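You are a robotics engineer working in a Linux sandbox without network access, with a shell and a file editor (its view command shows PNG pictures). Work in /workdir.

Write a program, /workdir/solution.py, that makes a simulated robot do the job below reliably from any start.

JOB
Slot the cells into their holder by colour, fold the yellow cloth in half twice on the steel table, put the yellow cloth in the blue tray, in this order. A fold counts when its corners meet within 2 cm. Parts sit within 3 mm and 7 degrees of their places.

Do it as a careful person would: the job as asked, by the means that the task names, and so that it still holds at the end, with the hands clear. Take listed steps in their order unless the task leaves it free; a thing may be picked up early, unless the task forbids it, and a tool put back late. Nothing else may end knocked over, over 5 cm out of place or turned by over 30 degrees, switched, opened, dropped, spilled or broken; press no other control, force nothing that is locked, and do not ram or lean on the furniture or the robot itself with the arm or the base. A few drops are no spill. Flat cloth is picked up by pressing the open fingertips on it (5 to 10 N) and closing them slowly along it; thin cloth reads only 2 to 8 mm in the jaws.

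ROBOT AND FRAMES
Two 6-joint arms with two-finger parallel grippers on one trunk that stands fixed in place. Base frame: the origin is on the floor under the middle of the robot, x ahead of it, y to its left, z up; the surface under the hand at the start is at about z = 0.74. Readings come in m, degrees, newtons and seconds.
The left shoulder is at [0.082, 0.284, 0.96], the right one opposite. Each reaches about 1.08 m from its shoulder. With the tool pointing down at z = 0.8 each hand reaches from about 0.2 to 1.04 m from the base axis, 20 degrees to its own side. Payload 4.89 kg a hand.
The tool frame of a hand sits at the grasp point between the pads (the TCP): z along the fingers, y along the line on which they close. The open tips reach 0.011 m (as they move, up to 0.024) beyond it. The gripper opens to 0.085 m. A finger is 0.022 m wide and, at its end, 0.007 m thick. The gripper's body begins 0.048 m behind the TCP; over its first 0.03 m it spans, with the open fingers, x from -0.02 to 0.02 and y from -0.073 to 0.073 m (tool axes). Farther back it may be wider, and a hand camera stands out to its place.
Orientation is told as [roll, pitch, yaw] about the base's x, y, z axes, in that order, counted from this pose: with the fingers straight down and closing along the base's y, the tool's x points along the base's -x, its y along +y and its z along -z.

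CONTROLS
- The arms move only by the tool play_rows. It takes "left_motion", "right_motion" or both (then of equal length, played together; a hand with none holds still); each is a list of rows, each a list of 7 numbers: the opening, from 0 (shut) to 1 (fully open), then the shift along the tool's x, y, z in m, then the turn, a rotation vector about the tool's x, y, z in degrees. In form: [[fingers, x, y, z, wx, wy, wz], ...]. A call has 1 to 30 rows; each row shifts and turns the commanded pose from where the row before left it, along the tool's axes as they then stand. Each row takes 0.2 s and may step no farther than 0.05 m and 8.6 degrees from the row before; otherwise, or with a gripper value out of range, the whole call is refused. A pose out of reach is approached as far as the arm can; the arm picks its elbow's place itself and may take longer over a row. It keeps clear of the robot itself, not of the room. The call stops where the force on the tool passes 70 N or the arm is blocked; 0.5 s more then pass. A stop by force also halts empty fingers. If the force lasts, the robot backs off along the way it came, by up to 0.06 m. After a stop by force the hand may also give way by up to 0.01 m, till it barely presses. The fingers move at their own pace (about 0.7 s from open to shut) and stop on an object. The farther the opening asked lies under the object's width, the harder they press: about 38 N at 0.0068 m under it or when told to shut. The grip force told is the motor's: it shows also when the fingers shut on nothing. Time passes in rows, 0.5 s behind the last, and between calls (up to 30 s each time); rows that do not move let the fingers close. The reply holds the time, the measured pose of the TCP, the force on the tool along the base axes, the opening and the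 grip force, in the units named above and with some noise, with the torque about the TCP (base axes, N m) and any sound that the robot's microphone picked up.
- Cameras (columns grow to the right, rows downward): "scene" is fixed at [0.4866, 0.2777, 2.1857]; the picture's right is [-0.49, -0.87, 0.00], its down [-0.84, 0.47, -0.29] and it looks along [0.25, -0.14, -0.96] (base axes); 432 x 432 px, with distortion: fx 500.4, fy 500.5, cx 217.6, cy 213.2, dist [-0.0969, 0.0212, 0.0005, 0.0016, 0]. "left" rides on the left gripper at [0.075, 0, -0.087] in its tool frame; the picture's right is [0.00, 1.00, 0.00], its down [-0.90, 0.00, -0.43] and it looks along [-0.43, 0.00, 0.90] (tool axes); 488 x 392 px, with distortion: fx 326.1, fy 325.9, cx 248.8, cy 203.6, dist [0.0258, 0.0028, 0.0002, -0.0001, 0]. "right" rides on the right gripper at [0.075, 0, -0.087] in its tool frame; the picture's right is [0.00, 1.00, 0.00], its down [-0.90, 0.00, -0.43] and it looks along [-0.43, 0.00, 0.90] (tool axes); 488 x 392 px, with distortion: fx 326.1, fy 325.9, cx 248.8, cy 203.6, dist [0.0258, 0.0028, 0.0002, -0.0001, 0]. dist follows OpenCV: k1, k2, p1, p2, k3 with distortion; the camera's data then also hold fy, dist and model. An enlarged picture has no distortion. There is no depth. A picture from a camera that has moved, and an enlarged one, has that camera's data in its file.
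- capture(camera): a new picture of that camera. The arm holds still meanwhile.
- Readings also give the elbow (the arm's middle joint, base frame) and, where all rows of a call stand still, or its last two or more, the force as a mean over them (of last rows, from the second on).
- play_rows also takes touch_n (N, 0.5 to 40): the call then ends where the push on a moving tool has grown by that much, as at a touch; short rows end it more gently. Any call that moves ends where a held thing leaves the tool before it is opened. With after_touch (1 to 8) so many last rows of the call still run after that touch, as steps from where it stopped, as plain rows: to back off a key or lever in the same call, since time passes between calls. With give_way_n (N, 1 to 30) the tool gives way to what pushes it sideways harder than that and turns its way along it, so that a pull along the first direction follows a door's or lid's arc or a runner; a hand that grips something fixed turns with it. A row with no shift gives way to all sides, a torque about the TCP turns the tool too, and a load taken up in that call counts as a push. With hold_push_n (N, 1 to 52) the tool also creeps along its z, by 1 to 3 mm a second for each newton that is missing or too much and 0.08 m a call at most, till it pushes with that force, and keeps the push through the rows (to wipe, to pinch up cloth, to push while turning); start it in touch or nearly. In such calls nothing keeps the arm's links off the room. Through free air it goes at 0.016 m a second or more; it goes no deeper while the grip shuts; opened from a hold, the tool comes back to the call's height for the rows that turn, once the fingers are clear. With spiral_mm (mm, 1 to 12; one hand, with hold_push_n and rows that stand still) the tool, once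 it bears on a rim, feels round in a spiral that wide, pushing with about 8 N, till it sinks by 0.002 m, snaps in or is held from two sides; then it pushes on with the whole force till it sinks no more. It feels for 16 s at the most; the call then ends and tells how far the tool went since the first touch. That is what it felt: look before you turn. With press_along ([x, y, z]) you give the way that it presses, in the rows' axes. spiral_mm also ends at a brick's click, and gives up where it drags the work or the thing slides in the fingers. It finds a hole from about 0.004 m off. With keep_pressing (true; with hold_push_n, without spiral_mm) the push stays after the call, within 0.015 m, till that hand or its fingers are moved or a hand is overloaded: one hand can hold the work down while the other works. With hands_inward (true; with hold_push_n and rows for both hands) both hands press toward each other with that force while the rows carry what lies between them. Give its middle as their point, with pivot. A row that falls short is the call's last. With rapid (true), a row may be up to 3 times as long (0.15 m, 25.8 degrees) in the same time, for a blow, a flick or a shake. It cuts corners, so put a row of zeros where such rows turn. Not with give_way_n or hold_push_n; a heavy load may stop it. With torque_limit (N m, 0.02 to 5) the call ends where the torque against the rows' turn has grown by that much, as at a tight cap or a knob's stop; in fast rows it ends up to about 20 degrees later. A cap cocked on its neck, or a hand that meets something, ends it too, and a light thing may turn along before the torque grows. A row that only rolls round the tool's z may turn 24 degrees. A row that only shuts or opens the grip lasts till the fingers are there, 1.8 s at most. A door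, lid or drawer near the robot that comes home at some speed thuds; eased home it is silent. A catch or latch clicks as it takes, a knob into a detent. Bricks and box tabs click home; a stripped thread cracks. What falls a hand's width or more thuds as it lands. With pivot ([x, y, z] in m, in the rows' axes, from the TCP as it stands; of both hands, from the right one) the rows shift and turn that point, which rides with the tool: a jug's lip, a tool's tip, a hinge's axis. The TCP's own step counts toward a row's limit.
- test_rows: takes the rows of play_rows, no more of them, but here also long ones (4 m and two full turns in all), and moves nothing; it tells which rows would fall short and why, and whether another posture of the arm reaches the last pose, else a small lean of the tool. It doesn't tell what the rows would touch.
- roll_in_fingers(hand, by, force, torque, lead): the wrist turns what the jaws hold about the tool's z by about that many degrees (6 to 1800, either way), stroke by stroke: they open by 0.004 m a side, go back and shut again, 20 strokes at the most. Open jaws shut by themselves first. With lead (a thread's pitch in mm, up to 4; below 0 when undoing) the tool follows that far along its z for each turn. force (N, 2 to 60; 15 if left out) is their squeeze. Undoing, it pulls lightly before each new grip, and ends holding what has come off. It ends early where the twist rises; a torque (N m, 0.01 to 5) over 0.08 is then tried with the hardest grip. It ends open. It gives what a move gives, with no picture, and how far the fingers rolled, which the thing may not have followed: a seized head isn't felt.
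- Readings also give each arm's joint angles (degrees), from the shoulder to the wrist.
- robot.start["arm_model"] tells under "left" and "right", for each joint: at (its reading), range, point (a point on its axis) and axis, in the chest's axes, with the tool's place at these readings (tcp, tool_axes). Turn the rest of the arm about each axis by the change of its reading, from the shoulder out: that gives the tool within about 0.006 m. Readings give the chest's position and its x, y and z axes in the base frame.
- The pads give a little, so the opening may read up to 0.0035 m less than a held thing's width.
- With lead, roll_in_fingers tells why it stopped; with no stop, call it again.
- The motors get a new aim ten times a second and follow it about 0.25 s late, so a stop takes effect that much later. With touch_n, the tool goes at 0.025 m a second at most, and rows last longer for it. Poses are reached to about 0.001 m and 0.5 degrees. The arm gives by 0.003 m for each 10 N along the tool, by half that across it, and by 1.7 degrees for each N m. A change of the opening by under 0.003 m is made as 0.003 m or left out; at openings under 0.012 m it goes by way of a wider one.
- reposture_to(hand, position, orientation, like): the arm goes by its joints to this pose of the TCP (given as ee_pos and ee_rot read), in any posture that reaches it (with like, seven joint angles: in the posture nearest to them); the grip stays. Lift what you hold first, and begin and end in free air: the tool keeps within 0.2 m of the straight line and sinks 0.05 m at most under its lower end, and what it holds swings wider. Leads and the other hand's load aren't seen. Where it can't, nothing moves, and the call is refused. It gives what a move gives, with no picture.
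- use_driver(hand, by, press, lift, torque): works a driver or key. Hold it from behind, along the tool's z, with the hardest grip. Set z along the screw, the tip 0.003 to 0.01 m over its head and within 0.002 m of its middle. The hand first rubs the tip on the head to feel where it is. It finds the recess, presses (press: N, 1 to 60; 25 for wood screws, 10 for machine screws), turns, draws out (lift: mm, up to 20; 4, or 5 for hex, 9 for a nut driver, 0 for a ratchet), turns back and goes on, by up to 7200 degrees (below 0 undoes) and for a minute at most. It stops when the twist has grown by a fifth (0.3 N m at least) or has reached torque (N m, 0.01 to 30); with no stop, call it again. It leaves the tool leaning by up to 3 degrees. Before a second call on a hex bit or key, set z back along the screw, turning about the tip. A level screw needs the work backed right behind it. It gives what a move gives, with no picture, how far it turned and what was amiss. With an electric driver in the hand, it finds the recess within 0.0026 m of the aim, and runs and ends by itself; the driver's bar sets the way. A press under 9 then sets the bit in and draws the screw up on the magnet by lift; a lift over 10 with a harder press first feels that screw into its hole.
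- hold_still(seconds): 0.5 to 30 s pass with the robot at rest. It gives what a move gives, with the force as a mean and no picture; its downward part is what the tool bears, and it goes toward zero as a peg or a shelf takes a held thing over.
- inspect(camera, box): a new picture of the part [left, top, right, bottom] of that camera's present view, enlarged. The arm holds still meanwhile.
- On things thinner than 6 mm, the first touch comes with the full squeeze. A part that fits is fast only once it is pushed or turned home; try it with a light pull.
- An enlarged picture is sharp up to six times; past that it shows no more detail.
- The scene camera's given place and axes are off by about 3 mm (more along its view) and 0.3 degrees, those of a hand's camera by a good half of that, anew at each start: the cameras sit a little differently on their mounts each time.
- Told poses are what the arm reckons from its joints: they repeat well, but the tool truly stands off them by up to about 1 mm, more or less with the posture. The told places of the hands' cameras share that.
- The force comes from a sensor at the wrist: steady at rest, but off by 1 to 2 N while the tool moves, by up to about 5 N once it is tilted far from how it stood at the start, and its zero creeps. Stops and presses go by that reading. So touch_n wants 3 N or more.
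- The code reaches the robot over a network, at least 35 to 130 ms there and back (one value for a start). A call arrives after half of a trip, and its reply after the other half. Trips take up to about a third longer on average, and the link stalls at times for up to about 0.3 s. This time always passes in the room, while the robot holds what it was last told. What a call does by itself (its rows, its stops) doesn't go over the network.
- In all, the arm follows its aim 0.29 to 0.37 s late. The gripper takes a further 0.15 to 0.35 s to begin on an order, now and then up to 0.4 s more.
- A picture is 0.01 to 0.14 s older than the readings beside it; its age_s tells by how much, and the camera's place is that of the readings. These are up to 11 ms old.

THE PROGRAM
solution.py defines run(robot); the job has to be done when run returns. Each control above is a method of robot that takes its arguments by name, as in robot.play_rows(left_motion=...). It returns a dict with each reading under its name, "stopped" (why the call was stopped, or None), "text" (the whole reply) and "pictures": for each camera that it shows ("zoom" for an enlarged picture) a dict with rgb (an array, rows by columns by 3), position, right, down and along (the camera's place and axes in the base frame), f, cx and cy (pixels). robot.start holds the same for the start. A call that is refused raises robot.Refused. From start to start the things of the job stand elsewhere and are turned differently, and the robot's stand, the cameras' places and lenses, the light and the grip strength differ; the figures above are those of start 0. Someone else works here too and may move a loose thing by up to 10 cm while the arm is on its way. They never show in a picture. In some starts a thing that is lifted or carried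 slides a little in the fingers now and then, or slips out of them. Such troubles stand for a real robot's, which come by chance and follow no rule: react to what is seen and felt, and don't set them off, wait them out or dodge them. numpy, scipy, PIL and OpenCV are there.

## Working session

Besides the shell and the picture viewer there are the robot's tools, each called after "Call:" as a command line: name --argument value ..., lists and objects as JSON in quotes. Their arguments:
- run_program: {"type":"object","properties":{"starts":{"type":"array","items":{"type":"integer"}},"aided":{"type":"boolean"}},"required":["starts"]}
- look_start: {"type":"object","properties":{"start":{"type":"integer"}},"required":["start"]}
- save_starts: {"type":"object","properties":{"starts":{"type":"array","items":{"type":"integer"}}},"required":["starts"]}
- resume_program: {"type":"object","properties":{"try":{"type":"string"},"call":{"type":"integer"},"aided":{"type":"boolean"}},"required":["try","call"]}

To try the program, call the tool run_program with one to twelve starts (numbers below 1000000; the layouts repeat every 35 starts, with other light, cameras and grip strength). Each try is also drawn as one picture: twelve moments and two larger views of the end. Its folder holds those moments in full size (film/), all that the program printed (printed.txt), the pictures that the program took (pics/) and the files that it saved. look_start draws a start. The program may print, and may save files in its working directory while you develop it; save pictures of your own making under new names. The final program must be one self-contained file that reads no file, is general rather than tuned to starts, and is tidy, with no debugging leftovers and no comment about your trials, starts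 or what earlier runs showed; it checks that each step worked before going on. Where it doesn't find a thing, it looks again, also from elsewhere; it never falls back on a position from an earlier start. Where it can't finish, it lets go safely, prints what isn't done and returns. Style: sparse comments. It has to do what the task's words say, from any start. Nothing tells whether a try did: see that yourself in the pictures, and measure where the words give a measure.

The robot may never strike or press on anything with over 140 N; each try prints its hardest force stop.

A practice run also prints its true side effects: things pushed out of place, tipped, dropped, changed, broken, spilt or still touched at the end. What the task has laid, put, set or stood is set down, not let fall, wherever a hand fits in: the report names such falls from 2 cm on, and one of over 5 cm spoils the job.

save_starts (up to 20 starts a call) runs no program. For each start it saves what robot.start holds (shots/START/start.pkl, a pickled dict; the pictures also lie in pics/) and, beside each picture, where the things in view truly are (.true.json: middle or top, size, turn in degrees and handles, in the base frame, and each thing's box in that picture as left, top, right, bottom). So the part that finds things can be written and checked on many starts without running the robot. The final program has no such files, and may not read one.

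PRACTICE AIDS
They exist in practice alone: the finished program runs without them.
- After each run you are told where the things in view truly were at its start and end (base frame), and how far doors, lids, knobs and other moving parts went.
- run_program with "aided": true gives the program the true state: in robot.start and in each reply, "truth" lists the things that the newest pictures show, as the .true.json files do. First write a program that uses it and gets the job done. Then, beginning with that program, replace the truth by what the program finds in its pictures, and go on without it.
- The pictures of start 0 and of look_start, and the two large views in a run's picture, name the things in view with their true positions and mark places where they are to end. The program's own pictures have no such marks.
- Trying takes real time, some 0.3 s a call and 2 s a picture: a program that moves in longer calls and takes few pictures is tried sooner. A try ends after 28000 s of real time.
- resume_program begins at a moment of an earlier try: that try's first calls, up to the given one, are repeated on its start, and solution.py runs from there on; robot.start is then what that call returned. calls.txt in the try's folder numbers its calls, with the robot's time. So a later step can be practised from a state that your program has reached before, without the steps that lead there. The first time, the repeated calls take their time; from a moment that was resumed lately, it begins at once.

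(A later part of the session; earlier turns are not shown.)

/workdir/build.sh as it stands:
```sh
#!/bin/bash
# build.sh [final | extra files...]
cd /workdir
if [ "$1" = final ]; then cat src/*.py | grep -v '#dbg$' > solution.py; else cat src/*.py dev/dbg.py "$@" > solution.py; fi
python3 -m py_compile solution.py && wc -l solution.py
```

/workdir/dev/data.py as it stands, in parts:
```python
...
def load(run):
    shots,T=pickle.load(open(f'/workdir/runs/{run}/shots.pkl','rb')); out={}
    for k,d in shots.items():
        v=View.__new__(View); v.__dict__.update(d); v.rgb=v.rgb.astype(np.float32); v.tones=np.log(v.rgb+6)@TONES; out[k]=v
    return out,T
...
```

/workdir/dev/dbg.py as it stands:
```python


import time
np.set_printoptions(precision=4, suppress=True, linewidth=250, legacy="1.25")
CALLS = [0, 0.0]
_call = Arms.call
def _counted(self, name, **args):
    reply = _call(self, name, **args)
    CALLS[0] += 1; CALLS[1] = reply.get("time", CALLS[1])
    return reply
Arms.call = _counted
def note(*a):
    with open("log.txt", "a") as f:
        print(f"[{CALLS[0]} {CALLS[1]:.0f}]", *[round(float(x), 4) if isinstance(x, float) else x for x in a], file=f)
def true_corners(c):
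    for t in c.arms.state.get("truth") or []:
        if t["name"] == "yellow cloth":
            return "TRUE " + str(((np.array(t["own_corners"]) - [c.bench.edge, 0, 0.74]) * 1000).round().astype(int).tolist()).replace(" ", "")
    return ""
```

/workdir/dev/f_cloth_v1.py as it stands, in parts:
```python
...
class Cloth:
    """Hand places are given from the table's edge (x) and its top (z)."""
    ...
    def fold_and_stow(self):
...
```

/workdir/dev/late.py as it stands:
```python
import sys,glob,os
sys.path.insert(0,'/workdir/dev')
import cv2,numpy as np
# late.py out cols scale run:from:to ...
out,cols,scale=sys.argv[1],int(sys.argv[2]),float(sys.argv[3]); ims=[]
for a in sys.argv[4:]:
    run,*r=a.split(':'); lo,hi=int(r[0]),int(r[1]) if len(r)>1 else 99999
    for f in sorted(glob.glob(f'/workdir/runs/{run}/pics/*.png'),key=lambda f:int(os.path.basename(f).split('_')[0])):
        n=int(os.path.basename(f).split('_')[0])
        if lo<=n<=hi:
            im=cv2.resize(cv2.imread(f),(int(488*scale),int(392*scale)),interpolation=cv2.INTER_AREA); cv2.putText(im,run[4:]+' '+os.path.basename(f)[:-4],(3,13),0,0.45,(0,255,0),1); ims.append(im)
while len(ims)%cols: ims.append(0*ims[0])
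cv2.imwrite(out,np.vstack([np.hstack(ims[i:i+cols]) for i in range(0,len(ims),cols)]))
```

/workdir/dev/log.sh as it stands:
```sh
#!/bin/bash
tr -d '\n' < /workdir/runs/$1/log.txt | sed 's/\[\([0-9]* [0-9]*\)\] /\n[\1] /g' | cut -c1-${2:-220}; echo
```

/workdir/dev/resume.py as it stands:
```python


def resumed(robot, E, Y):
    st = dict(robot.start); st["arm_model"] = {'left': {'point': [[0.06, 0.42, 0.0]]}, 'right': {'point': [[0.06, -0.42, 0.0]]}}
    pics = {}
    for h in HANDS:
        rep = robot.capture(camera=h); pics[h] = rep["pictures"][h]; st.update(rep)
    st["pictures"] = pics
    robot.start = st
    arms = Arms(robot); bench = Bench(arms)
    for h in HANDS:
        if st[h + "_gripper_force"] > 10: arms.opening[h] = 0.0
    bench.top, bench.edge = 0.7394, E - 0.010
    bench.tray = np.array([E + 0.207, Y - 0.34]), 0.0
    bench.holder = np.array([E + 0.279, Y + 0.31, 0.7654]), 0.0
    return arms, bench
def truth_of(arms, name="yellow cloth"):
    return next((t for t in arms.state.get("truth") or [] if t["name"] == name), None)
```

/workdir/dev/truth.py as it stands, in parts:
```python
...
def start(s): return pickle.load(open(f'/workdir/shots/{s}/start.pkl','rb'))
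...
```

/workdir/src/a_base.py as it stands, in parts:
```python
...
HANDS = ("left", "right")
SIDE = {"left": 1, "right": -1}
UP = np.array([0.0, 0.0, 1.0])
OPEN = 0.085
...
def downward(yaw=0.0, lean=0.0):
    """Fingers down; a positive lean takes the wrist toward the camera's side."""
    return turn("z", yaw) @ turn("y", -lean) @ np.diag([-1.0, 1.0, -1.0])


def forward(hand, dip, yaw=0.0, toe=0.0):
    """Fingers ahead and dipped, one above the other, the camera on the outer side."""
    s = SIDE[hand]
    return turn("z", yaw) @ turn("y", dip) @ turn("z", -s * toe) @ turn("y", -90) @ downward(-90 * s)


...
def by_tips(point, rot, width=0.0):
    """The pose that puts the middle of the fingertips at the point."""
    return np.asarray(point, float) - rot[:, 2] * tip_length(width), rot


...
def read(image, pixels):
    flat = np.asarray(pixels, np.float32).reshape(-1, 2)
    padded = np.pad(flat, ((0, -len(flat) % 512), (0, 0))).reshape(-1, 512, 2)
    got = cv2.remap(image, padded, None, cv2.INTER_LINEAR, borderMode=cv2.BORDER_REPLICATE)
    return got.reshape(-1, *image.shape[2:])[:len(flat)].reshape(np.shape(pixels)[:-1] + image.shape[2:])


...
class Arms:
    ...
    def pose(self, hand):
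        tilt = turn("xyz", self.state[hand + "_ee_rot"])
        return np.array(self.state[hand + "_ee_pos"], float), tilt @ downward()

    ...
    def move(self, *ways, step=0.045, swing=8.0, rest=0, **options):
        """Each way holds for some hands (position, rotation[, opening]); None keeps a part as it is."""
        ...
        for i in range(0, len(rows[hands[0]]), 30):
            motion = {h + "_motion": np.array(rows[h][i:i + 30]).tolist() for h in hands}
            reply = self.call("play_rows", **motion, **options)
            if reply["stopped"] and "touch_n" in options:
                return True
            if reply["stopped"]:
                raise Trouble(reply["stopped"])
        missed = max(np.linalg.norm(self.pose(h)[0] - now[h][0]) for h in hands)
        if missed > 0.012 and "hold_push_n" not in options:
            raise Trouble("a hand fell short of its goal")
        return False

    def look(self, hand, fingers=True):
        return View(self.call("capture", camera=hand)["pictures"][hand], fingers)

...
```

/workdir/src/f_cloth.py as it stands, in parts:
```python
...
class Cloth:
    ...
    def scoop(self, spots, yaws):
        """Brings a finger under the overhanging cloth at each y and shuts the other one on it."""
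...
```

View /workdir/runs/029_start12/film.png

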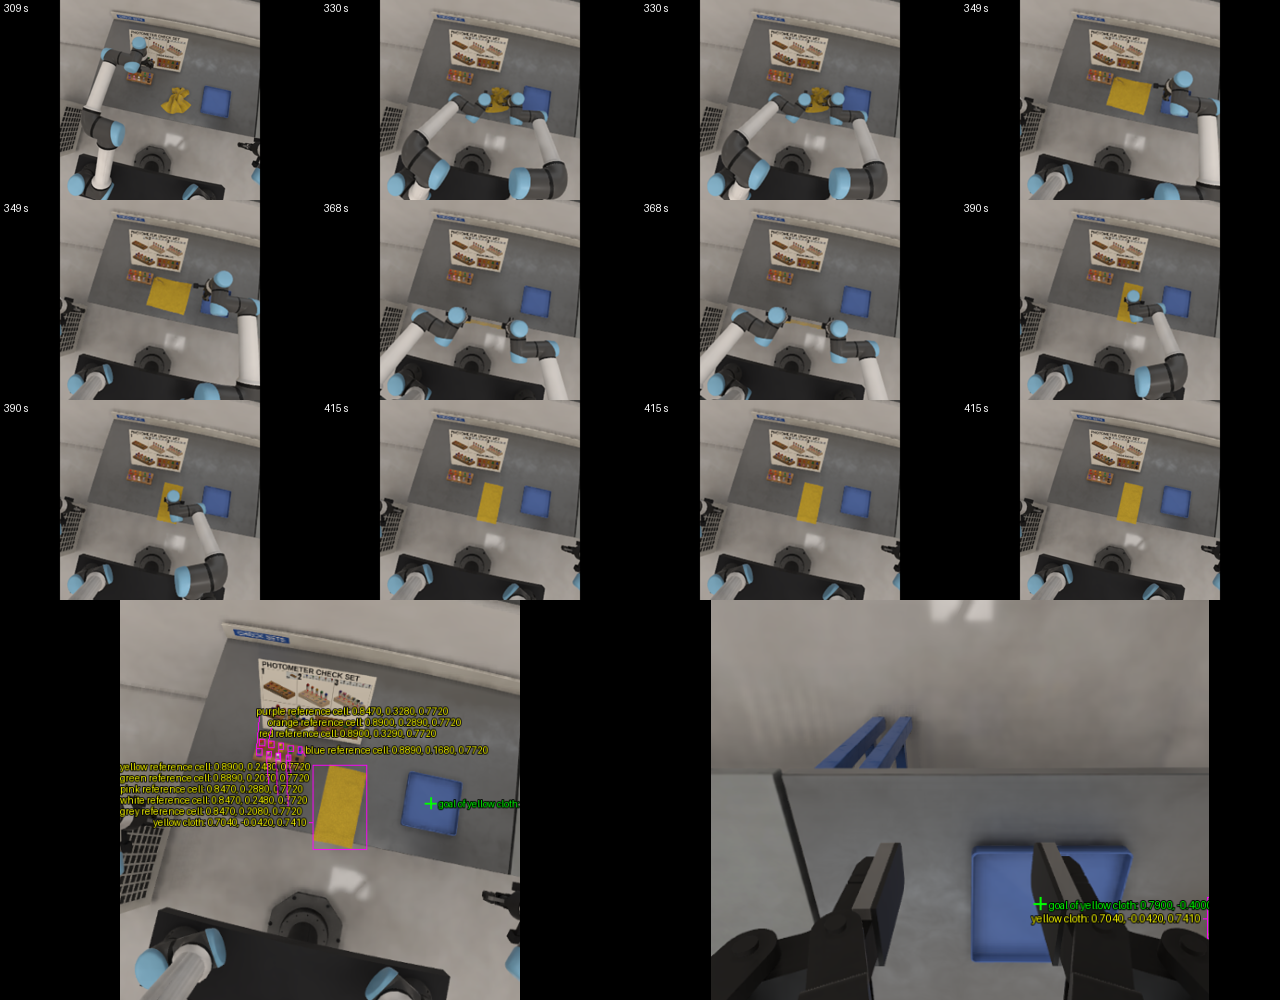

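```bash
cd /workdir && python3 - <<'E'
import re
s=open('src/a_base.py').read()
s=s.replace('''        if missed > 0.012 and "hold_push_n" not in options:
''','''        if missed > 0.012 and "hold_push_n" not in options:
            note("SHORT", {h: (now[h][0], self.pose(h)[0]) for h in hands}, reply["text"])  #dbg
''')
open('src/a_base.py','w').write(s)
E
cat > dev/x2.py <<'E'

def run(robot):
    arms, bench = resumed(robot, 0.58, -0.06)
    c = Cloth(arms, bench)
    c.find = lambda: setattr(c, "middle", np.array([0.71, -0.04])); bench.feel_edge = lambda y: None
    c.folds = 1
    try:
        c.fold_and_stow()
    except Trouble as t:
        print("GAVE UP", t)
    arms.look("right")
    note("END", true_corners(c))
E
./build.sh dev/resume.py dev/x2.py; sed -n 1,30p dev/kin.py; grep -n "def second_fold" -A28 dev/f_cloth_v1.py | head -80; grep -n "def scoop" -A22 dev/f_cloth_v1.py
```

```text
1402 solution.py
import numpy as np
exec(open('/workdir/dev/lib1.py').read()); exec(open('/workdir/dev/pre2.py').read())
def ik(h,p,R):
    s=SIDE[h]; B=np.array([0.06,0.42*s,0.96]); z=R[:,2]; W=np.array(p)-0.242*z-B
    rho=np.hypot(W[0],W[1]); th=np.arctan2(W[1],W[0])+s*np.arcsin(0.134/rho)
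    a=np.array([np.cos(th),np.sin(th),0]); m=np.array([-a[1],a[0],0])
    l=np.cross(z,m); l/=np.linalg.norm(l); P=W-0.1*l; r,hh=P@a,P[2]
    c=(r*r+hh*hh-0.425**2-0.392**2)/(2*0.425*0.392)
    slack=0.817-np.hypot(r,hh)
    q3=np.arccos(np.clip(c,-1,1)); q2=np.arctan2(r,hh)-np.arctan2(0.392*np.sin(q3),0.425+0.392*np.cos(q3))
    q4=q2+q3+np.pi/2-np.arctan2(l@a,l[2]); q5=np.arccos(np.clip(-s*z@m,-1,1))
    q6=-s*np.arctan2(-R[:,1]@l,-R[:,0]@l)
    return np.degrees([-s*th,q2,q3,q4,q5,q6]).round(0),round(slack,3)
if __name__=="__main__":
    E=0.58; yc=-0.043; d=0.057
    for h in HANDS:
        R=front(h,20,20); print(ik(h,tip([E-0.016,yc+SIDE[h]*d,TOP],R),R))
    print(ik("left",[0.6749,0.382,1.0841],rot()),ik("right",[0.6642,-0.2302,0.9958],rot()))
    for E,yc in ((0.58,0),(0.58,-0.13),(0.68,0),(0.68,-0.13)):
      print(E,yc)
      for x,z,dip in ((-0.05,-0.01,25),(-0.016,0.02,25),(-0.05,0.31,90),(0.29,0.05,65),(0.29,0.05,55)):
        print("  ",x,z,dip,*[ik(h,tip([E+x,yc+SIDE[h]*d,TOP+z],front(h,20,dip)),front(h,20,dip)) for h in HANDS])
210:    def second_fold(self, outline):
211-        """Turns the strip till one end overhangs, clamps that end and lays it back on the other."""
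212-        arms, bench, y = self.arms, self.bench, max(self.lane(0.095), self.lane(0.185))
213-        goal = np.array([bench.edge - OVERHANG + SIZE / 2, y])
214-        for tries in range(4):
215-            yaw = outline.yaw if outline.size[1] > outline.size[0] else outline.yaw + 90
216-            along = heading(yaw - 90)
217-            middle = outline.middle + along * (outline.size.max() - SIZE) / 2 * (along[0] > 0.9)
218-            if abs(middle[0] - goal[0]) < 0.003 and abs(middle[1] - y) < 0.02 and abs(yaw - 90) < 1.6:
219-                break
220-            if tries == 3:
221-                raise Trouble("it does not slide into place")
222-            self.slide(middle, yaw, goal, 90 - yaw)
223-            outline = self.look()
224-            if not outline.is_oblong(SIZE / 2, SIZE):
225-                raise Trouble("the first fold has come apart")
226-        half = outline.size.min() / 2 - INSET
227-        near = middle - along * SIZE / 2
228-        depth = bench.edge - 0.003 - (near - half * across(along))[0]
229-        y = near[1]
230-
231-        def both(x, z, dip, y=y, **more):
232-            return self.pair(x, y, z, half, {h: forward(h, dip, toe=15) for h in HANDS}, **more)
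233-
234-        note("second", depth, y, half)  #dbg
235-        self.scoop({h: y + SIDE[h] * half for h in HANDS}, {h: forward(h, 26, toe=15) for h in HANDS})
236-        arms.move(both(0.01, 0.06, 45), both(0.04, 0.2, 70), both(0.01, 0.31, 90), both(-0.04, 0.31, 90), step=0.03)
237-        self.require(*HANDS)
238-        arms.move(both(-0.04, 0.2, 90), both(0.11, 0.13, 80), both(0.305, 0.05, 60), step=0.025)
190:    def scoop(self, spots, yaws):
191-        """Brings a finger under the overhanging cloth at each y and shuts the other one on it."""
192-        arms, bench = self.arms, self.bench
193-
194-        def under(x, z, width, opening):
195-            way = {}
196-            for h, y in spots.items():
197-                rot = yaws[h]
198-                tip = np.array([bench.edge - 0.003 + x, y, bench.top + z]) + rot[:, 1] * np.sign(rot[2, 1]) * width / 2
199-                way[h] = (*by_tips(tip, rot, width), opening)
200-            return way
201-
202-        arms.move({h: ([bench.edge - 0.04, y + 0.09 * SIDE[h] * (len(spots) - 1), bench.top + 0.21], downward(-90 * SIDE[h]), 0.05)
203-                   for h, y in spots.items()})
204-        arms.move(under(-0.05, 0.04, 0.05, 0.05), under(-0.035, -0.03, 0.05, 0.05),
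205-                  {**under(0.001, -0.03, 0.05, 0.05), "step": 0.02}, {**under(0, 0.002, 0.05, 0.05), "step": 0.01})
206-        widths = np.linspace(0.05, 0, 8)
207-        arms.move(*[under(0, 0.002, max(a, 0.003), b) for a, b in zip(widths, [*widths[1:], 0])], rest=2)
208-        self.require(*spots)
209-
210-    def second_fold(self, outline):
211-        """Turns the strip till one end overhangs, clamps that end and lays it back on the other."""
212-        arms, bench, y = self.arms, self.bench, max(self.lane(0.095), self.lane(0.185))
```

Call:
resume_program --try "029_start12" --call 223 --aided true

```text
start 12: the program ran to its end; ended at 488 s after 53 calls; force stops 0; side effects: none; picture: runs/030_start12/film.png
truly, at the start (base frame, m): red reference cell middle [0.848, 0.458, 0.764], turned 156.0 degrees; orange reference cell middle [0.654, 0.31, 0.764], turned 15.0 degrees; yellow reference cell middle [0.773, 0.029, 0.764], turned -69.0 degrees; green reference cell middle [0.609, 0.336, 0.764], turned -179.0 degrees; blue reference cell middle [0.702, 0.152, 0.764], turned 9.0 degrees; purple reference cell middle [0.717, 0.259, 0.764], turned -8.0 degrees; pink reference cell middle [0.742, 0.174, 0.764], turned -180.0 degrees; white reference cell middle [0.783, 0.315, 0.764], turned 4.0 degrees; grey reference cell middle [0.724, 0.063, 0.764], turned 0.0 degrees; black reference cell middle [0.648, 0.179, 0.764], turned 94.0 degrees; yellow cloth middle [0.755, -0.093, 0.758], its own corners [[0.784, -0.052, 0.741], [0.815, -0.165, 0.741], [0.724, -0.21, 0.741], [0.669, 0.032, 0.741]], 34% lying open; steel table top [0.974, -0.06, 0.74], turned -90.0 degrees; cel tray top [0.79, -0.4, 0.744], turned -90.0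 degrees; wooden cell holder middle [0.86, 0.25, 0.753], turned -90.0 degrees
truly, at the end (base frame, m): red reference cell middle [0.89, 0.329, 0.772], turned -90.0 degrees; orange reference cell middle [0.89, 0.289, 0.772], turned -90.0 degrees; yellow reference cell middle [0.89, 0.248, 0.772], turned -90.0 degrees; green reference cell middle [0.889, 0.207, 0.772], turned -91.0 degrees; blue reference cell middle [0.889, 0.168, 0.772], turned -90.0 degrees; purple reference cell middle [0.847, 0.328, 0.772], turned -90.0 degrees; pink reference cell middle [0.847, 0.288, 0.772], turned -90.0 degrees; white reference cell middle [0.847, 0.248, 0.772], turned -90.0 degrees; grey reference cell middle [0.847, 0.208, 0.772], turned -91.0 degrees; yellow cloth middle [0.78, -0.403, 0.748], its own corners [[0.707, -0.478, 0.749], [0.725, -0.445, 0.745], [0.7, -0.473, 0.745], [0.707, -0.473, 0.748]], 27% lying open; steel table top [0.974, -0.06, 0.74], turned -90.0 degrees; cel tray top [0.79, -0.4, 0.744], turned -90.0 degrees; blue tray middle [0.79, -0.4, 0.751], turned -90.0 degrees
```

```bash
cd /workdir && dev/log.sh 030_start12 900; cat runs/030_start12/printed.txt; ls runs/030_start12/pics | tail -40 | tr '\n' ' '
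```

```text
[3 398] look [ 0.1389 -0.039 ] [0.3179 0.16  ] -0.004 0.9674 TRUE [[-22,-119,-5],[286,-120,1],[291,-115,1],[-19,-110,-6]]
[3 398]   ends [[-0.0187  0.0399] [-0.0235 -0.1169]] -0.2338 [0.315]
[3 398] slide [ 0.7064 -0.0392] -0.2338 [0.7024999999999999, -0.03899999999999998] 0.2338
[10 408] look [ 0.138  -0.0387] [0.3136 0.1604] 0.2261 0.9647 TRUE [[-22,-119,-9],[285,-118,1],[291,-113,1],[-19,-111,-10]]
[10 408]   ends [[-0.0224  0.0393] [-0.0244 -0.1176]] 0.1508 [0.315]
[10 408] fold -0.0392 [0.0224 0.0244]
[13 418]   widths [0.0023, 0.0023]
[14 422]   widths [0.0023, 0.0023]
[16 430]   widths [0.0023, 0.0023]
[18 430]   corners [[ 0.0422  0.0168] [ 0.0568 -0.1369]] 6.1598 0.0788 -0.0573 TRUE [[91,-117,80],[57,-138,5],[54,-133,10],[92,-111,75]]
[21 432]   corners [[ 0.0423  0.017 ] [ 0.057  -0.1359]] 6.2498 0.0789 -0.0566 TRUE [[95,-134,60],[57,-138,5],[54,-133,10],[96,-129,55]]
[23 434]   down TRUE [[79,-133,43],[57,-138,5],[55,-133,10],[79,-128,38]]
[25 437]   opened TRUE [[57,-138,10],[57,-138,2],[53,-134,4],[58,-133,7]]
[29 445] look [ 0.126  -0.0513] [0.1603 0.1626] 6.0058 0.9681 TRUE [[57,-138,10],[57,-138,2],[53,-134,4],[58,-133,7]]
[29 445]   ends [[ 0.0399  0.0205] [ 0.0547 -0.1392]] 6.0583 [0.1549 0.1607]
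[29 445] slide [ 0.6958 -0.051 ] 6.0583 [0.6238974742112668, 0.0] -6.0583
[36 455] look [ 0.0554 -0.0005] [0.157 0.165] 0.0 0.962 TRUE [[-23,-80,2],[-22,-79,-8],[-25,-75,-7],[-22,-74,0]]
[36 455]   ends [[-0.0239  0.0813] [-0.026  -0.081 ]] -0.0341 [0.1549 0.1607]
[39 466]   widths [0.0039]
[41 472]   widths [0.0039]
[42 472]   hang TRUE [[227,-480,212],[180,-392,168],[193,-469,216],[194,-468,204]]
[45 478]   down TRUE [[148,-476,42],[152,-442,5],[143,-471,42],[149,-471,38]]
[50 488] look [ 0.2119 -0.4   ] [0.1598 0.1606] -0.622 0.9738 TRUE [[137,-478,9],[155,-445,5],[130,-473,5],[137,-473,8]]
[50 488] settle 0.085
[51 488] END TRUE [[137,-478,9],[155,-445,5],[130,-473,5],[137,-473,8]]

263_right.json 263_right.png 264_left.json 264_left.png 265_right.json 265_right.png 268_right.json 268_right.png 275_right.json 275_right.png 283_left.json 283_left.png 284_right.json 284_right.png 286_left.json 286_left.png 287_right.json 287_right.png 290_right.json 290_right.png 292_right.json 292_right.png 296_right.json 296_right.png 303_right.json 303_right.png 310_right.json 310_right.png 313_right.json 313_right.png 319_right.json 319_right.png 320_right.json 320_right.png 
```

View /workdir/runs/030_start12/film.png

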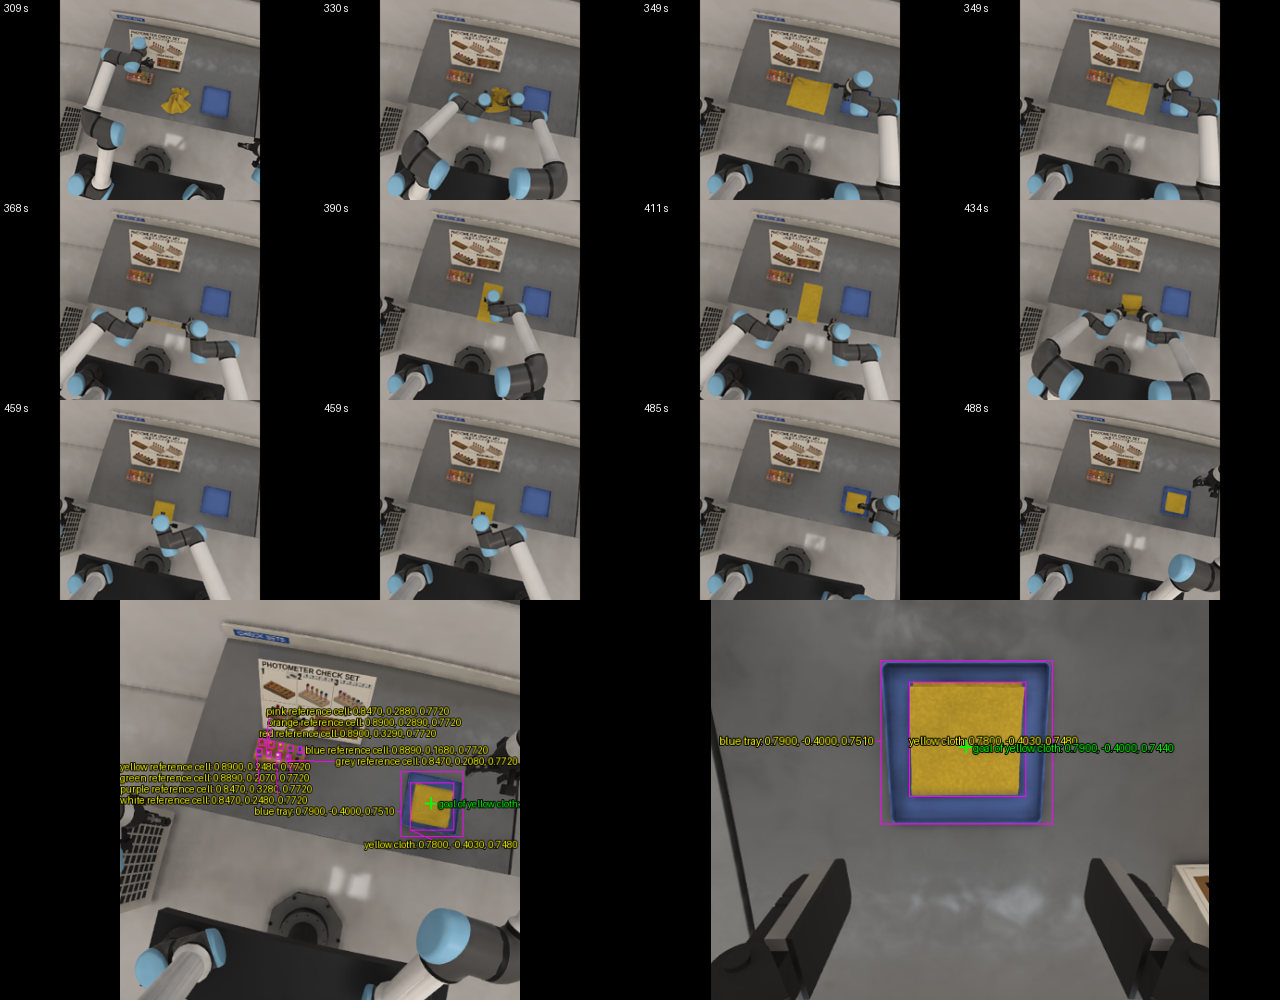

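```bash
cd /workdir && python3 dev/late.py view/a.png 4 0.8 030_start12:283 && for r in 023_start1 023_start16; do dev/log.sh $r | tail -14; done; ls runs/030_start12/film
```

```text
[67 146]   widths [0.0025, 0.0028]
[69 154]   widths [0.0025, 0.0028]
[71 154]   corners {'left': array([0.0429, 0.0632]), 'right': array([ 0.0573, -0.0939])} 5.2449 0.0862 -0.0124 TRUE [[91,-69,81],[56,-95,5],[54,-93,5],[91,-66,78]]
[74 155]   corners {'left': array([0.0433, 0.0631]), 'right': array([ 0.0579, -0.0942])} 5.3078 0.0867 -0.0127 TRUE [[100,-88,62],[56,-95,5],[54,-93,5],[100,-85,59]]
[80 168] look [ 0.1255 -0.0107] [0.157  0.1591] 5.2755 0.9733 TRUE [[62,-94,6],[55,-95,1],[53,-93,2],[62,-91,5]]
[80 168] slide [ 0.6926 -0.012 ] 5.2755 [0.6494 0.    ] -50.2755
[87 180] look [ 0.0813 -0.0014] [0.1565 0.1605] -45.0 0.9697 TRUE [[-23,-4,6],[-28,-1,-1],[-27,2,-1],[-20,-3,4]]
[90 190]   widths [0.0048]
[92 197]   widths [0.0045]
[93 197]   tray (array([ 0.787, -0.349]), 0.0) None
[100 213] look [ 0.215 -0.347] [0.1694 0.1591] 2.6004 0.8885 TRUE [[155,-419,15],[144,-420,6],[144,-418,10],[157,-417,13]]
[100 213] settle 0.0888
[101 213] END TRUE [[155,-419,15],[144,-420,6],[144,-418,10],[157,-417,13]]

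[87 186]   widths [0.0024, 0.0032]
[89 195]   widths [0.0024, 0.0032]
[91 195]   corners {'left': array([0.0334, 0.0577]), 'right': array([ 0.0514, -0.09  ])} 6.9486 0.0726 -0.0074 TRUE [[91,-73,75],[55,-91,21],[50,-94,1],[93,-74,74]]
[94 196]   corners {'left': array([0.034 , 0.0576]), 'right': array([ 0.0511, -0.0904])} 6.5975 0.0729 -0.0079 TRUE [[90,-80,56],[55,-91,21],[50,-94,1],[92,-81,55]]
[100 209] look [ 0.1161 -0.004 ] [0.1575 0.1681] 9.6129 0.9545 TRUE [[50,-87,10],[53,-97,13],[55,-97,1],[53,-84,13]]
[100 209] slide [ 0.6824 -0.0067] 9.6129 [0.6494 0.    ] -54.6129
[107 221] look [ 0.0847 -0.0022] [0.1577 0.1699] -44.9995 0.9553 TRUE [[-22,4,8],[-28,-6,11],[-27,-7,-2],[-18,3,12]]
[110 231]   widths [0.0049]
[112 238]   widths [0.0041]
[113 238]   tray (array([ 0.788, -0.3  ]), 0.0) None
[120 254] look [ 0.2237 -0.2956] [0.1683 0.1664] -1.4638 0.8946 TRUE [[152,-359,17],[151,-373,18],[149,-374,6],[158,-357,20]]
[120 254] settle 0.091
[121 254] END TRUE [[152,-359,17],[151,-373,18],[149,-374,6],[158,-357,20]]

00_309s.png
01_330s.png
02_349s.png
03_349s.png
04_368s.png
05_390s.png
06_411s.png
07_434s.png
08_459s.png
09_459s.png
10_485s.png
11_488s.png
```

View /workdir/view/a.png

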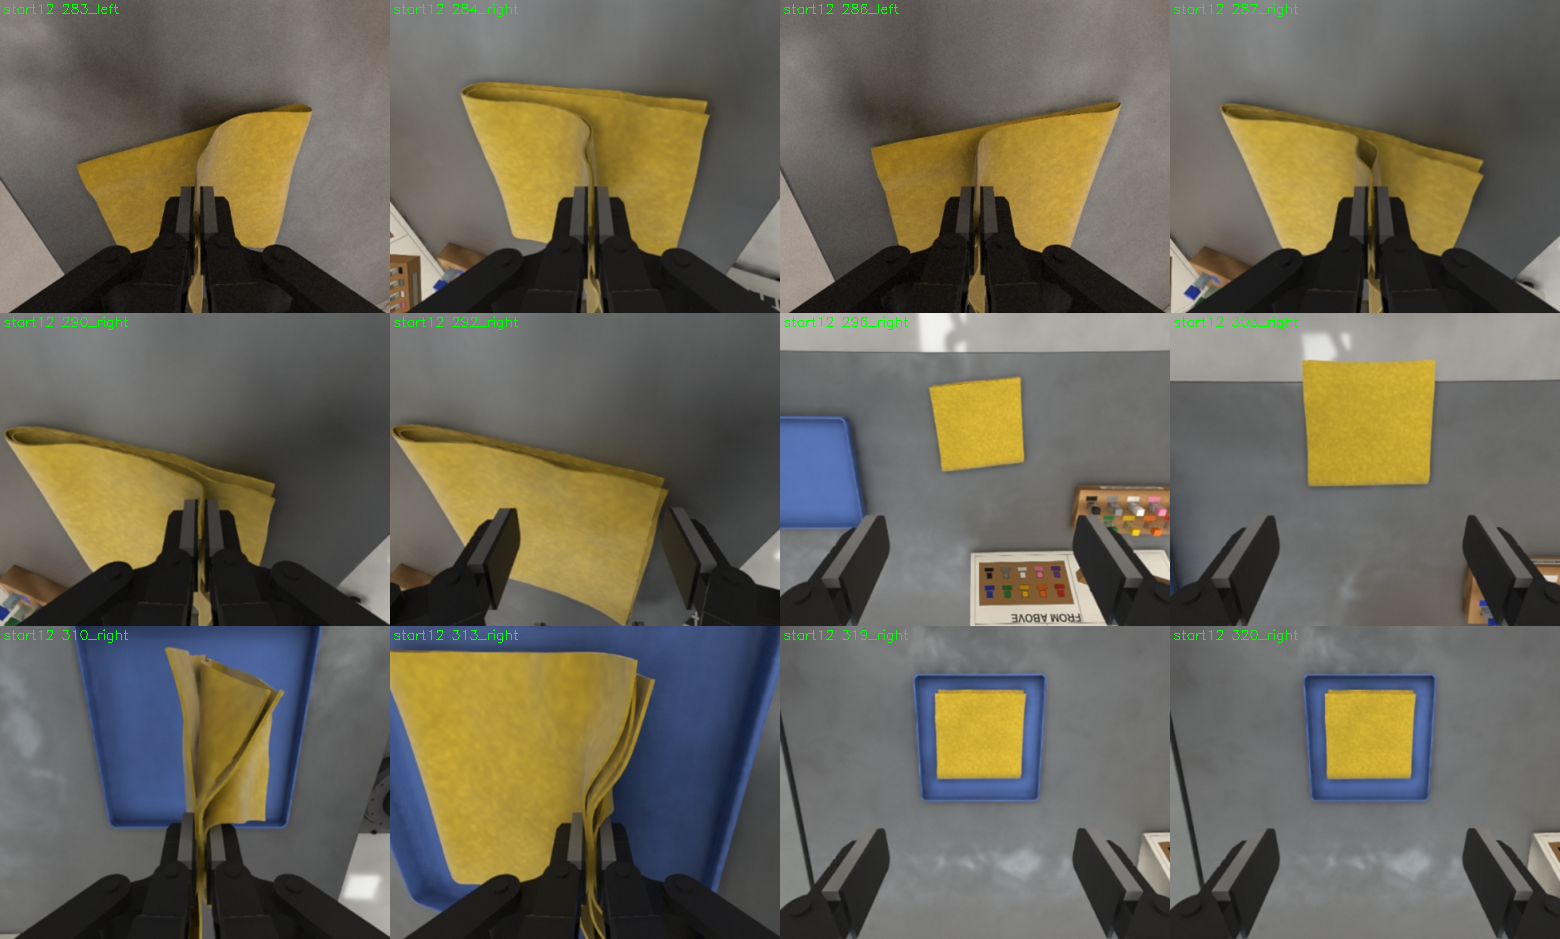

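```bash
cd /workdir && cat runs/029_start12/pics/268_right.json | tr -d ' \n' | cut -c1-600; echo; cat > dev/x4.py <<'E'

def run(robot):
    arms, bench = resumed(robot, 0.58, -0.06)
    note(robot.start.get("text"))
    c = Cloth(arms, bench)
    note([ (arms.pose(h)[0], arms.state[h+"_joint angles"]) for h in HANDS])
    try:
        c.scoop({h: -0.0385 + SIDE[h] * 0.0586 for h in HANDS}, {h: forward(h, 26, toe=15) for h in HANDS})
    except Trouble as t:
        print("GAVE UP", t)
    note([ (arms.pose(h)[0], arms.state[h+"_joint angles"]) for h in HANDS])
E
./build.sh dev/resume.py dev/x4.py
```

```text
{"position":[0.4105,-0.5205,1.1463],"right":[0.0016,1.0,-0.0003],"down":[0.888,-0.0012,0.4599],"along":[0.4599,-0.0011,-0.888],"f":326.1,"cx":248.8,"cy":203.6,"fy":325.9,"dist":[0.0258,0.0028,0.0002,-0.0001,0],"model":"radial","age_s":0.025}

1401 solution.py
```

Call:
resume_program --try "029_start12" --call 223 --aided true

```text
start 12: the program ran to its end; ended at 406 s after 5 calls; force stops 0; side effects: cel cloth is still touched; picture: runs/031_start12/film.png
truly, at the start (base frame, m): red reference cell middle [0.848, 0.458, 0.764], turned 156.0 degrees; orange reference cell middle [0.654, 0.31, 0.764], turned 15.0 degrees; yellow reference cell middle [0.773, 0.029, 0.764], turned -69.0 degrees; green reference cell middle [0.609, 0.336, 0.764], turned -179.0 degrees; blue reference cell middle [0.702, 0.152, 0.764], turned 9.0 degrees; purple reference cell middle [0.717, 0.259, 0.764], turned -8.0 degrees; pink reference cell middle [0.742, 0.174, 0.764], turned -180.0 degrees; white reference cell middle [0.783, 0.315, 0.764], turned 4.0 degrees; grey reference cell middle [0.724, 0.063, 0.764], turned 0.0 degrees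; black reference cell middle [0.648, 0.179, 0.764], turned 94.0 degrees; yellow cloth middle [0.755, -0.093, 0.758], its own corners [[0.784, -0.052, 0.741], [0.815, -0.165, 0.741], [0.724, -0.21, 0.741], [0.669, 0.032, 0.741]], 34% lying open; steel table top [0.974, -0.06, 0.74], turned -90.0 degrees; cel tray top [0.79, -0.4, 0.744], turned -90.0 degrees; wooden cell holder middle [0.86, 0.25, 0.753], turned -90.0 degrees
truly, at the end (base frame, m): red reference cell middle [0.89, 0.329, 0.772], turned -90.0 degrees; orange reference cell middle [0.89, 0.289, 0.772], turned -90.0 degrees; yellow reference cell middle [0.89, 0.248, 0.772], turned -90.0 degrees; green reference cell middle [0.889, 0.207, 0.772], turned -91.0 degrees; blue reference cell middle [0.889, 0.168, 0.772], turned -90.0 degrees; purple reference cell middle [0.847, 0.328, 0.772], turned -90.0 degrees; pink reference cell middle [0.847, 0.288, 0.772], turned -90.0 degrees; white reference cell middle [0.847, 0.248, 0.772], turned -90.0 degrees; grey reference cell middle [0.847, 0.208, 0.772], turned -91.0 degrees; black reference cell middle [0.846, 0.169, 0.772], turned -90.0 degrees; yellow cloth middle [0.703, -0.042, 0.742], its own corners [[0.544, -0.116, 0.757], [0.856, -0.119, 0.741], [0.861, -0.115, 0.741], [0.55, -0.111, 0.753]], 52% lying open; steel table top [0.974, -0.06, 0.74], turned -90.0 degrees; cel tray top [0.79, -0.4, 0.744], turned -90.0 degrees; blue tray middle [0.79, -0.4, 0.751], turned -90.0 degrees; wooden cell holder middle [0.863, 0.248, 0.753], turned -90.0 degrees
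```

```bash
cd /workdir && dev/log.sh 031_start12 1500; tail -6 runs/031_start12/calls.txt; diff runs/029_start12/solution.py runs/031_start12/solution.py | head -40; for f in runs/029_start12/pics/26[2-8]*.json runs/031_start12/pics/26*.json; do echo $f; cat $f | tr -d ' \n' | cut -c1-140; echo; done; cat runs/030_start12/pics/268_right.json | tr -d ' \n'
```

```text
[0 0] taken
[0 0] [(array([0.4993, 0.5206, 1.0394]), [-30.1, -6.6, 0.0, 111.6, 105.1, 90.1, -30.3]), (array([ 0.7248, -0.0392,  1.0808]), [18.7, 46.8, 0.0, 30.7, 68.1, 86.8, 18.4])]
[3 406]   widths [0.0023, 0.0023]
[3 406] [(array([0.5473, 0.0271, 0.7542]), [31.9, 62.6, 0.0, 119.1, 246.3, 103.8, -76.4]), (array([ 0.5473, -0.1028,  0.755 ]), [21.8, 63.5, 0.0, 127.0, 256.0, 94.8, -80.6])]

223 395.7 s capture
224 395.9 s capture
225 396.0 s capture
226 399.4 s play_rows
227 403.5 s play_rows
228 406.2 s play_rows
246a247
>             note("SHORT", {h: (now[h][0], self.pose(h)[0]) for h in hands}, reply["text"])  #dbg
1392a1394
>     note(robot.start.get("text"))
1394c1396
<     c.find = lambda: setattr(c, "middle", np.array([0.75, -0.08])); bench.feel_edge = lambda y: None
---
>     note([ (arms.pose(h)[0], arms.state[h+"_joint angles"]) for h in HANDS])
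1396c1398
<         c.fold_and_stow()
---
>         c.scoop({h: -0.0385 + SIDE[h] * 0.0586 for h in HANDS}, {h: forward(h, 26, toe=15) for h in HANDS})
1399,1400c1401
<     arms.look("right")
<     note("END", true_corners(c))
---
>     note([ (arms.pose(h)[0], arms.state[h+"_joint angles"]) for h in HANDS])
runs/029_start12/pics/262_right.json
{"position":[0.6667,-0.0403,1.1803],"right":[0.0008,1.0,0.001],"down":[0.9633,-0.001,0.2682],"along":[0.2682,0.0007,-0.9633],"f":326.1,"cx":

runs/029_start12/pics/268_right.json
{"position":[0.4105,-0.5205,1.1463],"right":[0.0016,1.0,-0.0003],"down":[0.888,-0.0012,0.4599],"along":[0.4599,-0.0011,-0.888],"f":326.1,"cx

runs/031_start12/pics/264_right.json
{"position":[0.6667,-0.0401,1.1801],"right":[0.0009,1.0,0.001],"down":[0.9633,-0.0011,0.2682],"along":[0.2682,0.0007,-0.9633],"f":326.1,"cx"

runs/031_start12/pics/265_left.json
{"position":[0.424,0.5205,1.1275],"right":[0.0055,1.0,0.0034],"down":[0.9015,-0.0064,0.4328],"along":[0.4328,0.0006,-0.9015],"f":326.1,"cx":

runs/031_start12/pics/266_right.json
{"position":[0.6669,-0.0398,1.1798],"right":[0.0,1.0,0.0008],"down":[0.9635,-0.0002,0.2676],"along":[0.2676,0.0008,-0.9635],"f":326.1,"cx":2

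{"position":[0.6257,-0.0406,1.2327],"right":[0.0074,1.0,0.0013],"down":[0.9352,-0.0074,0.3542],"along":[0.3542,-0.0013,-0.9352],"f":326.1,"cx":248.8,"cy":203.6,"fy":325.9,"dist":[0.0258,0.0028,0.0002,-0.0001,0],"model":"radial","age_s":0.034}
```

```bash
cd /workdir && cat > dev/x4.py <<'E'

def tested(arms, ways):
    hands = [h for h in HANDS if h in ways[0]]
    now = {h: arms.pose(h) for h in hands}; rows = {h: [] for h in hands}
    for way in ways:
        for h in hands:
            (p0, r0), now[h] = now[h], way[h][:2]
            rows[h].append([way[h][2] / OPEN if len(way[h]) > 2 else 0.0, *(r0.T @ (now[h][0] - p0)), *Rotation.from_matrix(r0.T @ now[h][1]).as_rotvec(degrees=True)])
    return arms.robot.test_rows(**{h + "_motion": np.array(rows[h]).tolist() for h in hands})

def run(robot):
    arms, bench = resumed(robot, 0.58, -0.06)
    c = Cloth(arms, bench)
    arms.move({h: ([bench.edge - 0.04, -0.0385 + 0.1486 * SIDE[h], bench.top + 0.21], downward(-90 * SIDE[h]), 0.05) for h in HANDS})
    for edge, y0 in ((0.57, -0.0385), (0.57, 0.0), (0.57, -0.1), (0.67, 0), (0.67, -0.13)):
      for half, toe in ((0.0586, 15), (0.057, 15), (0.055, 15), (0.05, 15), (0.055, 20), (0.05, 20)):
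        def under(x, z, width=0.05):
            way = {}
            for h in HANDS:
                rot = forward(h, 26, toe=toe)
                tip = np.array([edge - 0.003 + x, y0 + SIDE[h] * half, bench.top + z]) + rot[:, 1] * np.sign(rot[2, 1]) * width / 2
                way[h] = (*by_tips(tip, rot, width), width)
            return way
        r = tested(arms, [under(-0.05, 0.04), under(-0.035, -0.03), under(0.001, -0.03), under(0, 0.002)])
        note(edge, y0, half, toe, r["text"][:400])
E
./build.sh dev/resume.py dev/x4.py
```

```text
1415 solution.py
```

Call:
resume_program --try "029_start12" --call 223

```text
start 12: the program ran to its end; ended at 403 s after 33 calls; force stops 0; side effects: none; picture: runs/032_start12/film.png
truly, at the start (base frame, m): red reference cell middle [0.848, 0.458, 0.764], turned 156.0 degrees; orange reference cell middle [0.654, 0.31, 0.764], turned 15.0 degrees; yellow reference cell middle [0.773, 0.029, 0.764], turned -69.0 degrees; green reference cell middle [0.609, 0.336, 0.764], turned -179.0 degrees; blue reference cell middle [0.702, 0.152, 0.764], turned 9.0 degrees; purple reference cell middle [0.717, 0.259, 0.764], turned -8.0 degrees; pink reference cell middle [0.742, 0.174, 0.764], turned -180.0 degrees; white reference cell middle [0.783, 0.315, 0.764], turned 4.0 degrees; grey reference cell middle [0.724, 0.063, 0.764], turned 0.0 degrees; black reference cell middle [0.648, 0.179, 0.764], turned 94.0 degrees; yellow cloth middle [0.755, -0.093, 0.758], its own corners [[0.784, -0.052, 0.741], [0.815, -0.165, 0.741], [0.724, -0.21, 0.741], [0.669, 0.032, 0.741]], 34% lying open; steel table top [0.974, -0.06, 0.74], turned -90.0 degrees; cel tray top [0.79, -0.4, 0.744], turned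 -90.0 degrees; wooden cell holder middle [0.86, 0.25, 0.753], turned -90.0 degrees
truly, at the end (base frame, m): red reference cell middle [0.89, 0.329, 0.772], turned -90.0 degrees; orange reference cell middle [0.89, 0.289, 0.772], turned -90.0 degrees; yellow reference cell middle [0.89, 0.248, 0.772], turned -90.0 degrees; green reference cell middle [0.889, 0.207, 0.772], turned -91.0 degrees; blue reference cell middle [0.889, 0.168, 0.772], turned -90.0 degrees; purple reference cell middle [0.847, 0.328, 0.772], turned -90.0 degrees; pink reference cell middle [0.847, 0.288, 0.772], turned -90.0 degrees; white reference cell middle [0.847, 0.248, 0.772], turned -90.0 degrees; grey reference cell middle [0.847, 0.208, 0.772], turned -91.0 degrees; yellow cloth middle [0.705, -0.042, 0.741], its own corners [[0.548, -0.119, 0.735], [0.856, -0.12, 0.741], [0.861, -0.115, 0.741], [0.551, -0.11, 0.734]], 51% lying open; steel table top [0.974, -0.06, 0.74], turned -90.0 degrees; cel tray top [0.79, -0.4, 0.744], turned -90.0 degrees; blue tray middle [0.79, -0.4, 0.751], turned -90.0 degrees; wooden cell holder middle [0.863, 0.248, 0.753], turned -90.0 degrees
```

```bash
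cd /workdir && dev/log.sh 032_start12 420; python3 -c "
import pickle
s=pickle.load(open('shots/0/start.pkl','rb')) if True else 0
print(s['arm_model']['right'])"
```

```text
[1 400] 0.57 -0.0385 0.0586 15 every row is in reach
[1 400] 0.57 -0.0385 0.057 15 every row is in reach
[1 400] 0.57 -0.0385 0.055 15 every row is in reach
[1 400] 0.57 -0.0385 0.05 15 every row is in reach
[1 400] 0.57 -0.0385 0.055 20 every row is in reach
[1 400] 0.57 -0.0385 0.05 20 every row is in reach
[1 400] 0.57 0.0 0.0586 15 every row is in reach
[1 400] 0.57 0.0 0.057 15 every row is in reach
[1 400] 0.57 0.0 0.055 15 every row is in reach
[1 400] 0.57 0.0 0.05 15 every row is in reach
[1 400] 0.57 0.0 0.055 20 every row is in reach
[1 400] 0.57 0.0 0.05 20 every row is in reach
[1 400] 0.57 -0.1 0.0586 15 every row is in reach
[1 400] 0.57 -0.1 0.057 15 every row is in reach
[1 400] 0.57 -0.1 0.055 15 every row is in reach
[1 400] 0.57 -0.1 0.05 15 every row is in reach
[1 400] 0.57 -0.1 0.055 20 every row is in reach
[1 400] 0.57 -0.1 0.05 20 every row is in reach
[1 400] 0.67 0 0.0586 15 every row is in reach
[1 400] 0.67 0 0.057 15 every row is in reach
[1 400] 0.67 0 0.055 15 every row is in reach
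[1 400] 0.67 0 0.05 15 every row is in reach
[1 400] 0.67 0 0.055 20 every row is in reach
[1 400] 0.67 0 0.05 20 every row is in reach
[1 400] 0.67 -0.13 0.0586 15 every row is in reach
[1 400] 0.67 -0.13 0.057 15 every row is in reach
[1 400] 0.67 -0.13 0.055 15 every row is in reach
[1 400] 0.67 -0.13 0.05 15 every row is in reach
[1 400] 0.67 -0.13 0.055 20 every row is in reach
[1 400] 0.67 -0.13 0.05 20 every row is in reach

{'at': [5.22, 20.1, 0.0, 87.94, 108.06, 90.02, 5.22], 'range': [[-170.0, 170.0], [-95.0, 112.0], [0.0, 0.0], [2.0, 164.0], [-66.0, 273.0], [-170.0, 170.0], [-175.0, 175.0]], 'point': [[0.06, -0.42, 0.0], [0.0475, -0.2826, 0.0], [0.0475, -0.2826, 0.0], [0.2048, -0.3998, 0.3991], [0.576, -0.3659, 0.2778], [0.5644, -0.2394, 0.2778], [0.6641, -0.2303, 0.1778]], 'axis': [[0.0, 0.0, 1.0], [-0.0909, 0.9959, 0.0], [0.0, 0.0, 0.0], [-0.0909, 0.9959, 0.0], [0.0909, -0.9959, 0.0], [-0.9959, -0.0909, -0.0005], [0.0005, -0.0002, -1.0]], 'slides': [False, False, False, False, False, False, False], 'tcp': [0.6641, -0.2304, 0.0358], 'tool_axes': [[-1.0, 0.0001, -0.0005], [0.0001, 1.0, -0.0002], [0.0005, -0.0002, -1.0]]}
```

```bash
cd /workdir && cat > dev/x5.py <<'E'

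def run(robot):
    note(robot.start.get("stopped"), robot.start.get("text"))
    note(robot.hold_still(seconds=1)["text"])
E
./build.sh dev/resume.py dev/x5.py
```

```text
1394 solution.py
```

Call:
resume_program --try "029_start12" --call 225

```text
start 12: the program ran to its end; ended at 406 s after 1 calls; force stops 0; side effects: cel table is still touched; cel cloth is still touched; picture: runs/033_start12/film.png
truly, at the start (base frame, m): red reference cell middle [0.848, 0.458, 0.764], turned 156.0 degrees; orange reference cell middle [0.654, 0.31, 0.764], turned 15.0 degrees; yellow reference cell middle [0.773, 0.029, 0.764], turned -69.0 degrees; green reference cell middle [0.609, 0.336, 0.764], turned -179.0 degrees; blue reference cell middle [0.702, 0.152, 0.764], turned 9.0 degrees; purple reference cell middle [0.717, 0.259, 0.764], turned -8.0 degrees; pink reference cell middle [0.742, 0.174, 0.764], turned -180.0 degrees; white reference cell middle [0.783, 0.315, 0.764], turned 4.0 degrees; grey reference cell middle [0.724, 0.063, 0.764], turned 0.0 degrees; black reference cell middle [0.648, 0.179, 0.764], turned 94.0 degrees; yellow cloth middle [0.755, -0.093, 0.758], its own corners [[0.784, -0.052, 0.741], [0.815, -0.165, 0.741], [0.724, -0.21, 0.741], [0.669, 0.032, 0.741]], 34% lying open; steel table top [0.974, -0.06, 0.74], turned -90.0 degrees; cel tray top [0.79, -0.4, 0.744], turned -90.0 degrees; wooden cell holder middle [0.86, 0.25, 0.753], turned -90.0 degrees
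truly, at the end (base frame, m): red reference cell middle [0.89, 0.329, 0.772], turned -90.0 degrees; orange reference cell middle [0.89, 0.289, 0.772], turned -90.0 degrees; yellow reference cell middle [0.89, 0.248, 0.772], turned -90.0 degrees; green reference cell middle [0.889, 0.207, 0.772], turned -91.0 degrees; blue reference cell middle [0.889, 0.168, 0.772], turned -90.0 degrees; purple reference cell middle [0.847, 0.328, 0.772], turned -90.0 degrees; pink reference cell middle [0.847, 0.288, 0.772], turned -90.0 degrees; white reference cell middle [0.847, 0.248, 0.772], turned -90.0 degrees; grey reference cell middle [0.847, 0.208, 0.772], turned -91.0 degrees; black reference cell middle [0.846, 0.169, 0.772], turned -90.0 degrees; yellow cloth middle [0.704, -0.042, 0.742], its own corners [[0.546, -0.117, 0.734], [0.856, -0.12, 0.741], [0.861, -0.115, 0.741], [0.55, -0.11, 0.734]], 51% lying open; steel table top [0.974, -0.06, 0.74], turned -90.0 degrees; cel tray top [0.79, -0.4, 0.744], turned -90.0 degrees; blue tray middle [0.79, -0.4, 0.751], turned -90.0 degrees; wooden cell holder middle [0.863, 0.248, 0.753], turned -90.0 degrees
```

```bash
cd /workdir && dev/log.sh 033_start12 2000
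```

```text
[0 0] None time: 404.8left_ee_pos: [0.5614, 0.0256, 0.7702]left_ee_rot: [64.5, -6.5, -103.7]left_contact_force: [-6.7, -2.2, -3.0]left_ft_torque: [0.05, 0.21, 0.16]left_gripper_width: 0.0507left_gripper_force: 3.6left_joint angles: [31.0, 59.4, 0.0, 119.1, 242.5, 102.8, -76.6]left_elbow: [0.3702, 0.226, 1.176]right_ee_pos: [0.5652, -0.1014, 0.7491]right_ee_rot: [-63.1, -7.1, 103.4]right_contact_force: [5.1, 4.2, -62.5]right_ft_torque: [0.3, -0.2, -0.27]right_gripper_width: 0.055right_gripper_force: 17.9right_joint angles: [20.7, 62.3, 0.0, 125.4, 251.0, 93.3, -80.4]right_elbow: [0.4101, -0.2809, 1.157]left joints allow a turn about the tool's z of: [90.0, -250.0]right joints allow a turn about the tool's z of: [250.0, -90.0]chest position: [0.001, -0.0002, 0.96]chest axes: [[1.0, 0.0, -0.0013], [0.0, 1.0, 0.0002], [0.0013, -0.0002, 1.0]]
[0 0] time: 406.4left_ee_pos: [0.5614, 0.0256, 0.7702]left_ee_rot: [64.5, -6.5, -103.7]left_contact_force: [-7.1, -2.0, -3.1]left_mean force: [-6.92, -2.12, -2.94]left_ft_torque: [0.05, 0.19, 0.18]left_gripper_width: 0.0507left_gripper_force: 3.9left_joint angles: [31.0, 59.4, 0.0, 119.1, 242.5, 102.8, -76.6]left_elbow: [0.3699, 0.226, 1.1771]right_ee_pos: [0.5652, -0.1014, 0.7491]right_ee_rot: [-63.1, -7.1, 103.4]right_contact_force: [5.0, 4.0, -62.3]right_mean force: [4.72, 3.83, -62.31]right_ft_torque: [0.29, -0.2, -0.28]right_gripper_width: 0.055right_gripper_force: 18.1right_joint angles: [20.7, 62.3, 0.0, 125.4, 251.0, 93.3, -80.4]right_elbow: [0.4101, -0.2809, 1.157]chest position: [0.001, -0.0002, 0.96]chest axes: [[1.0, 0.0, -0.0013], [0.0, 1.0, 0.0002], [0.0013, -0.0002, 1.0]]
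```

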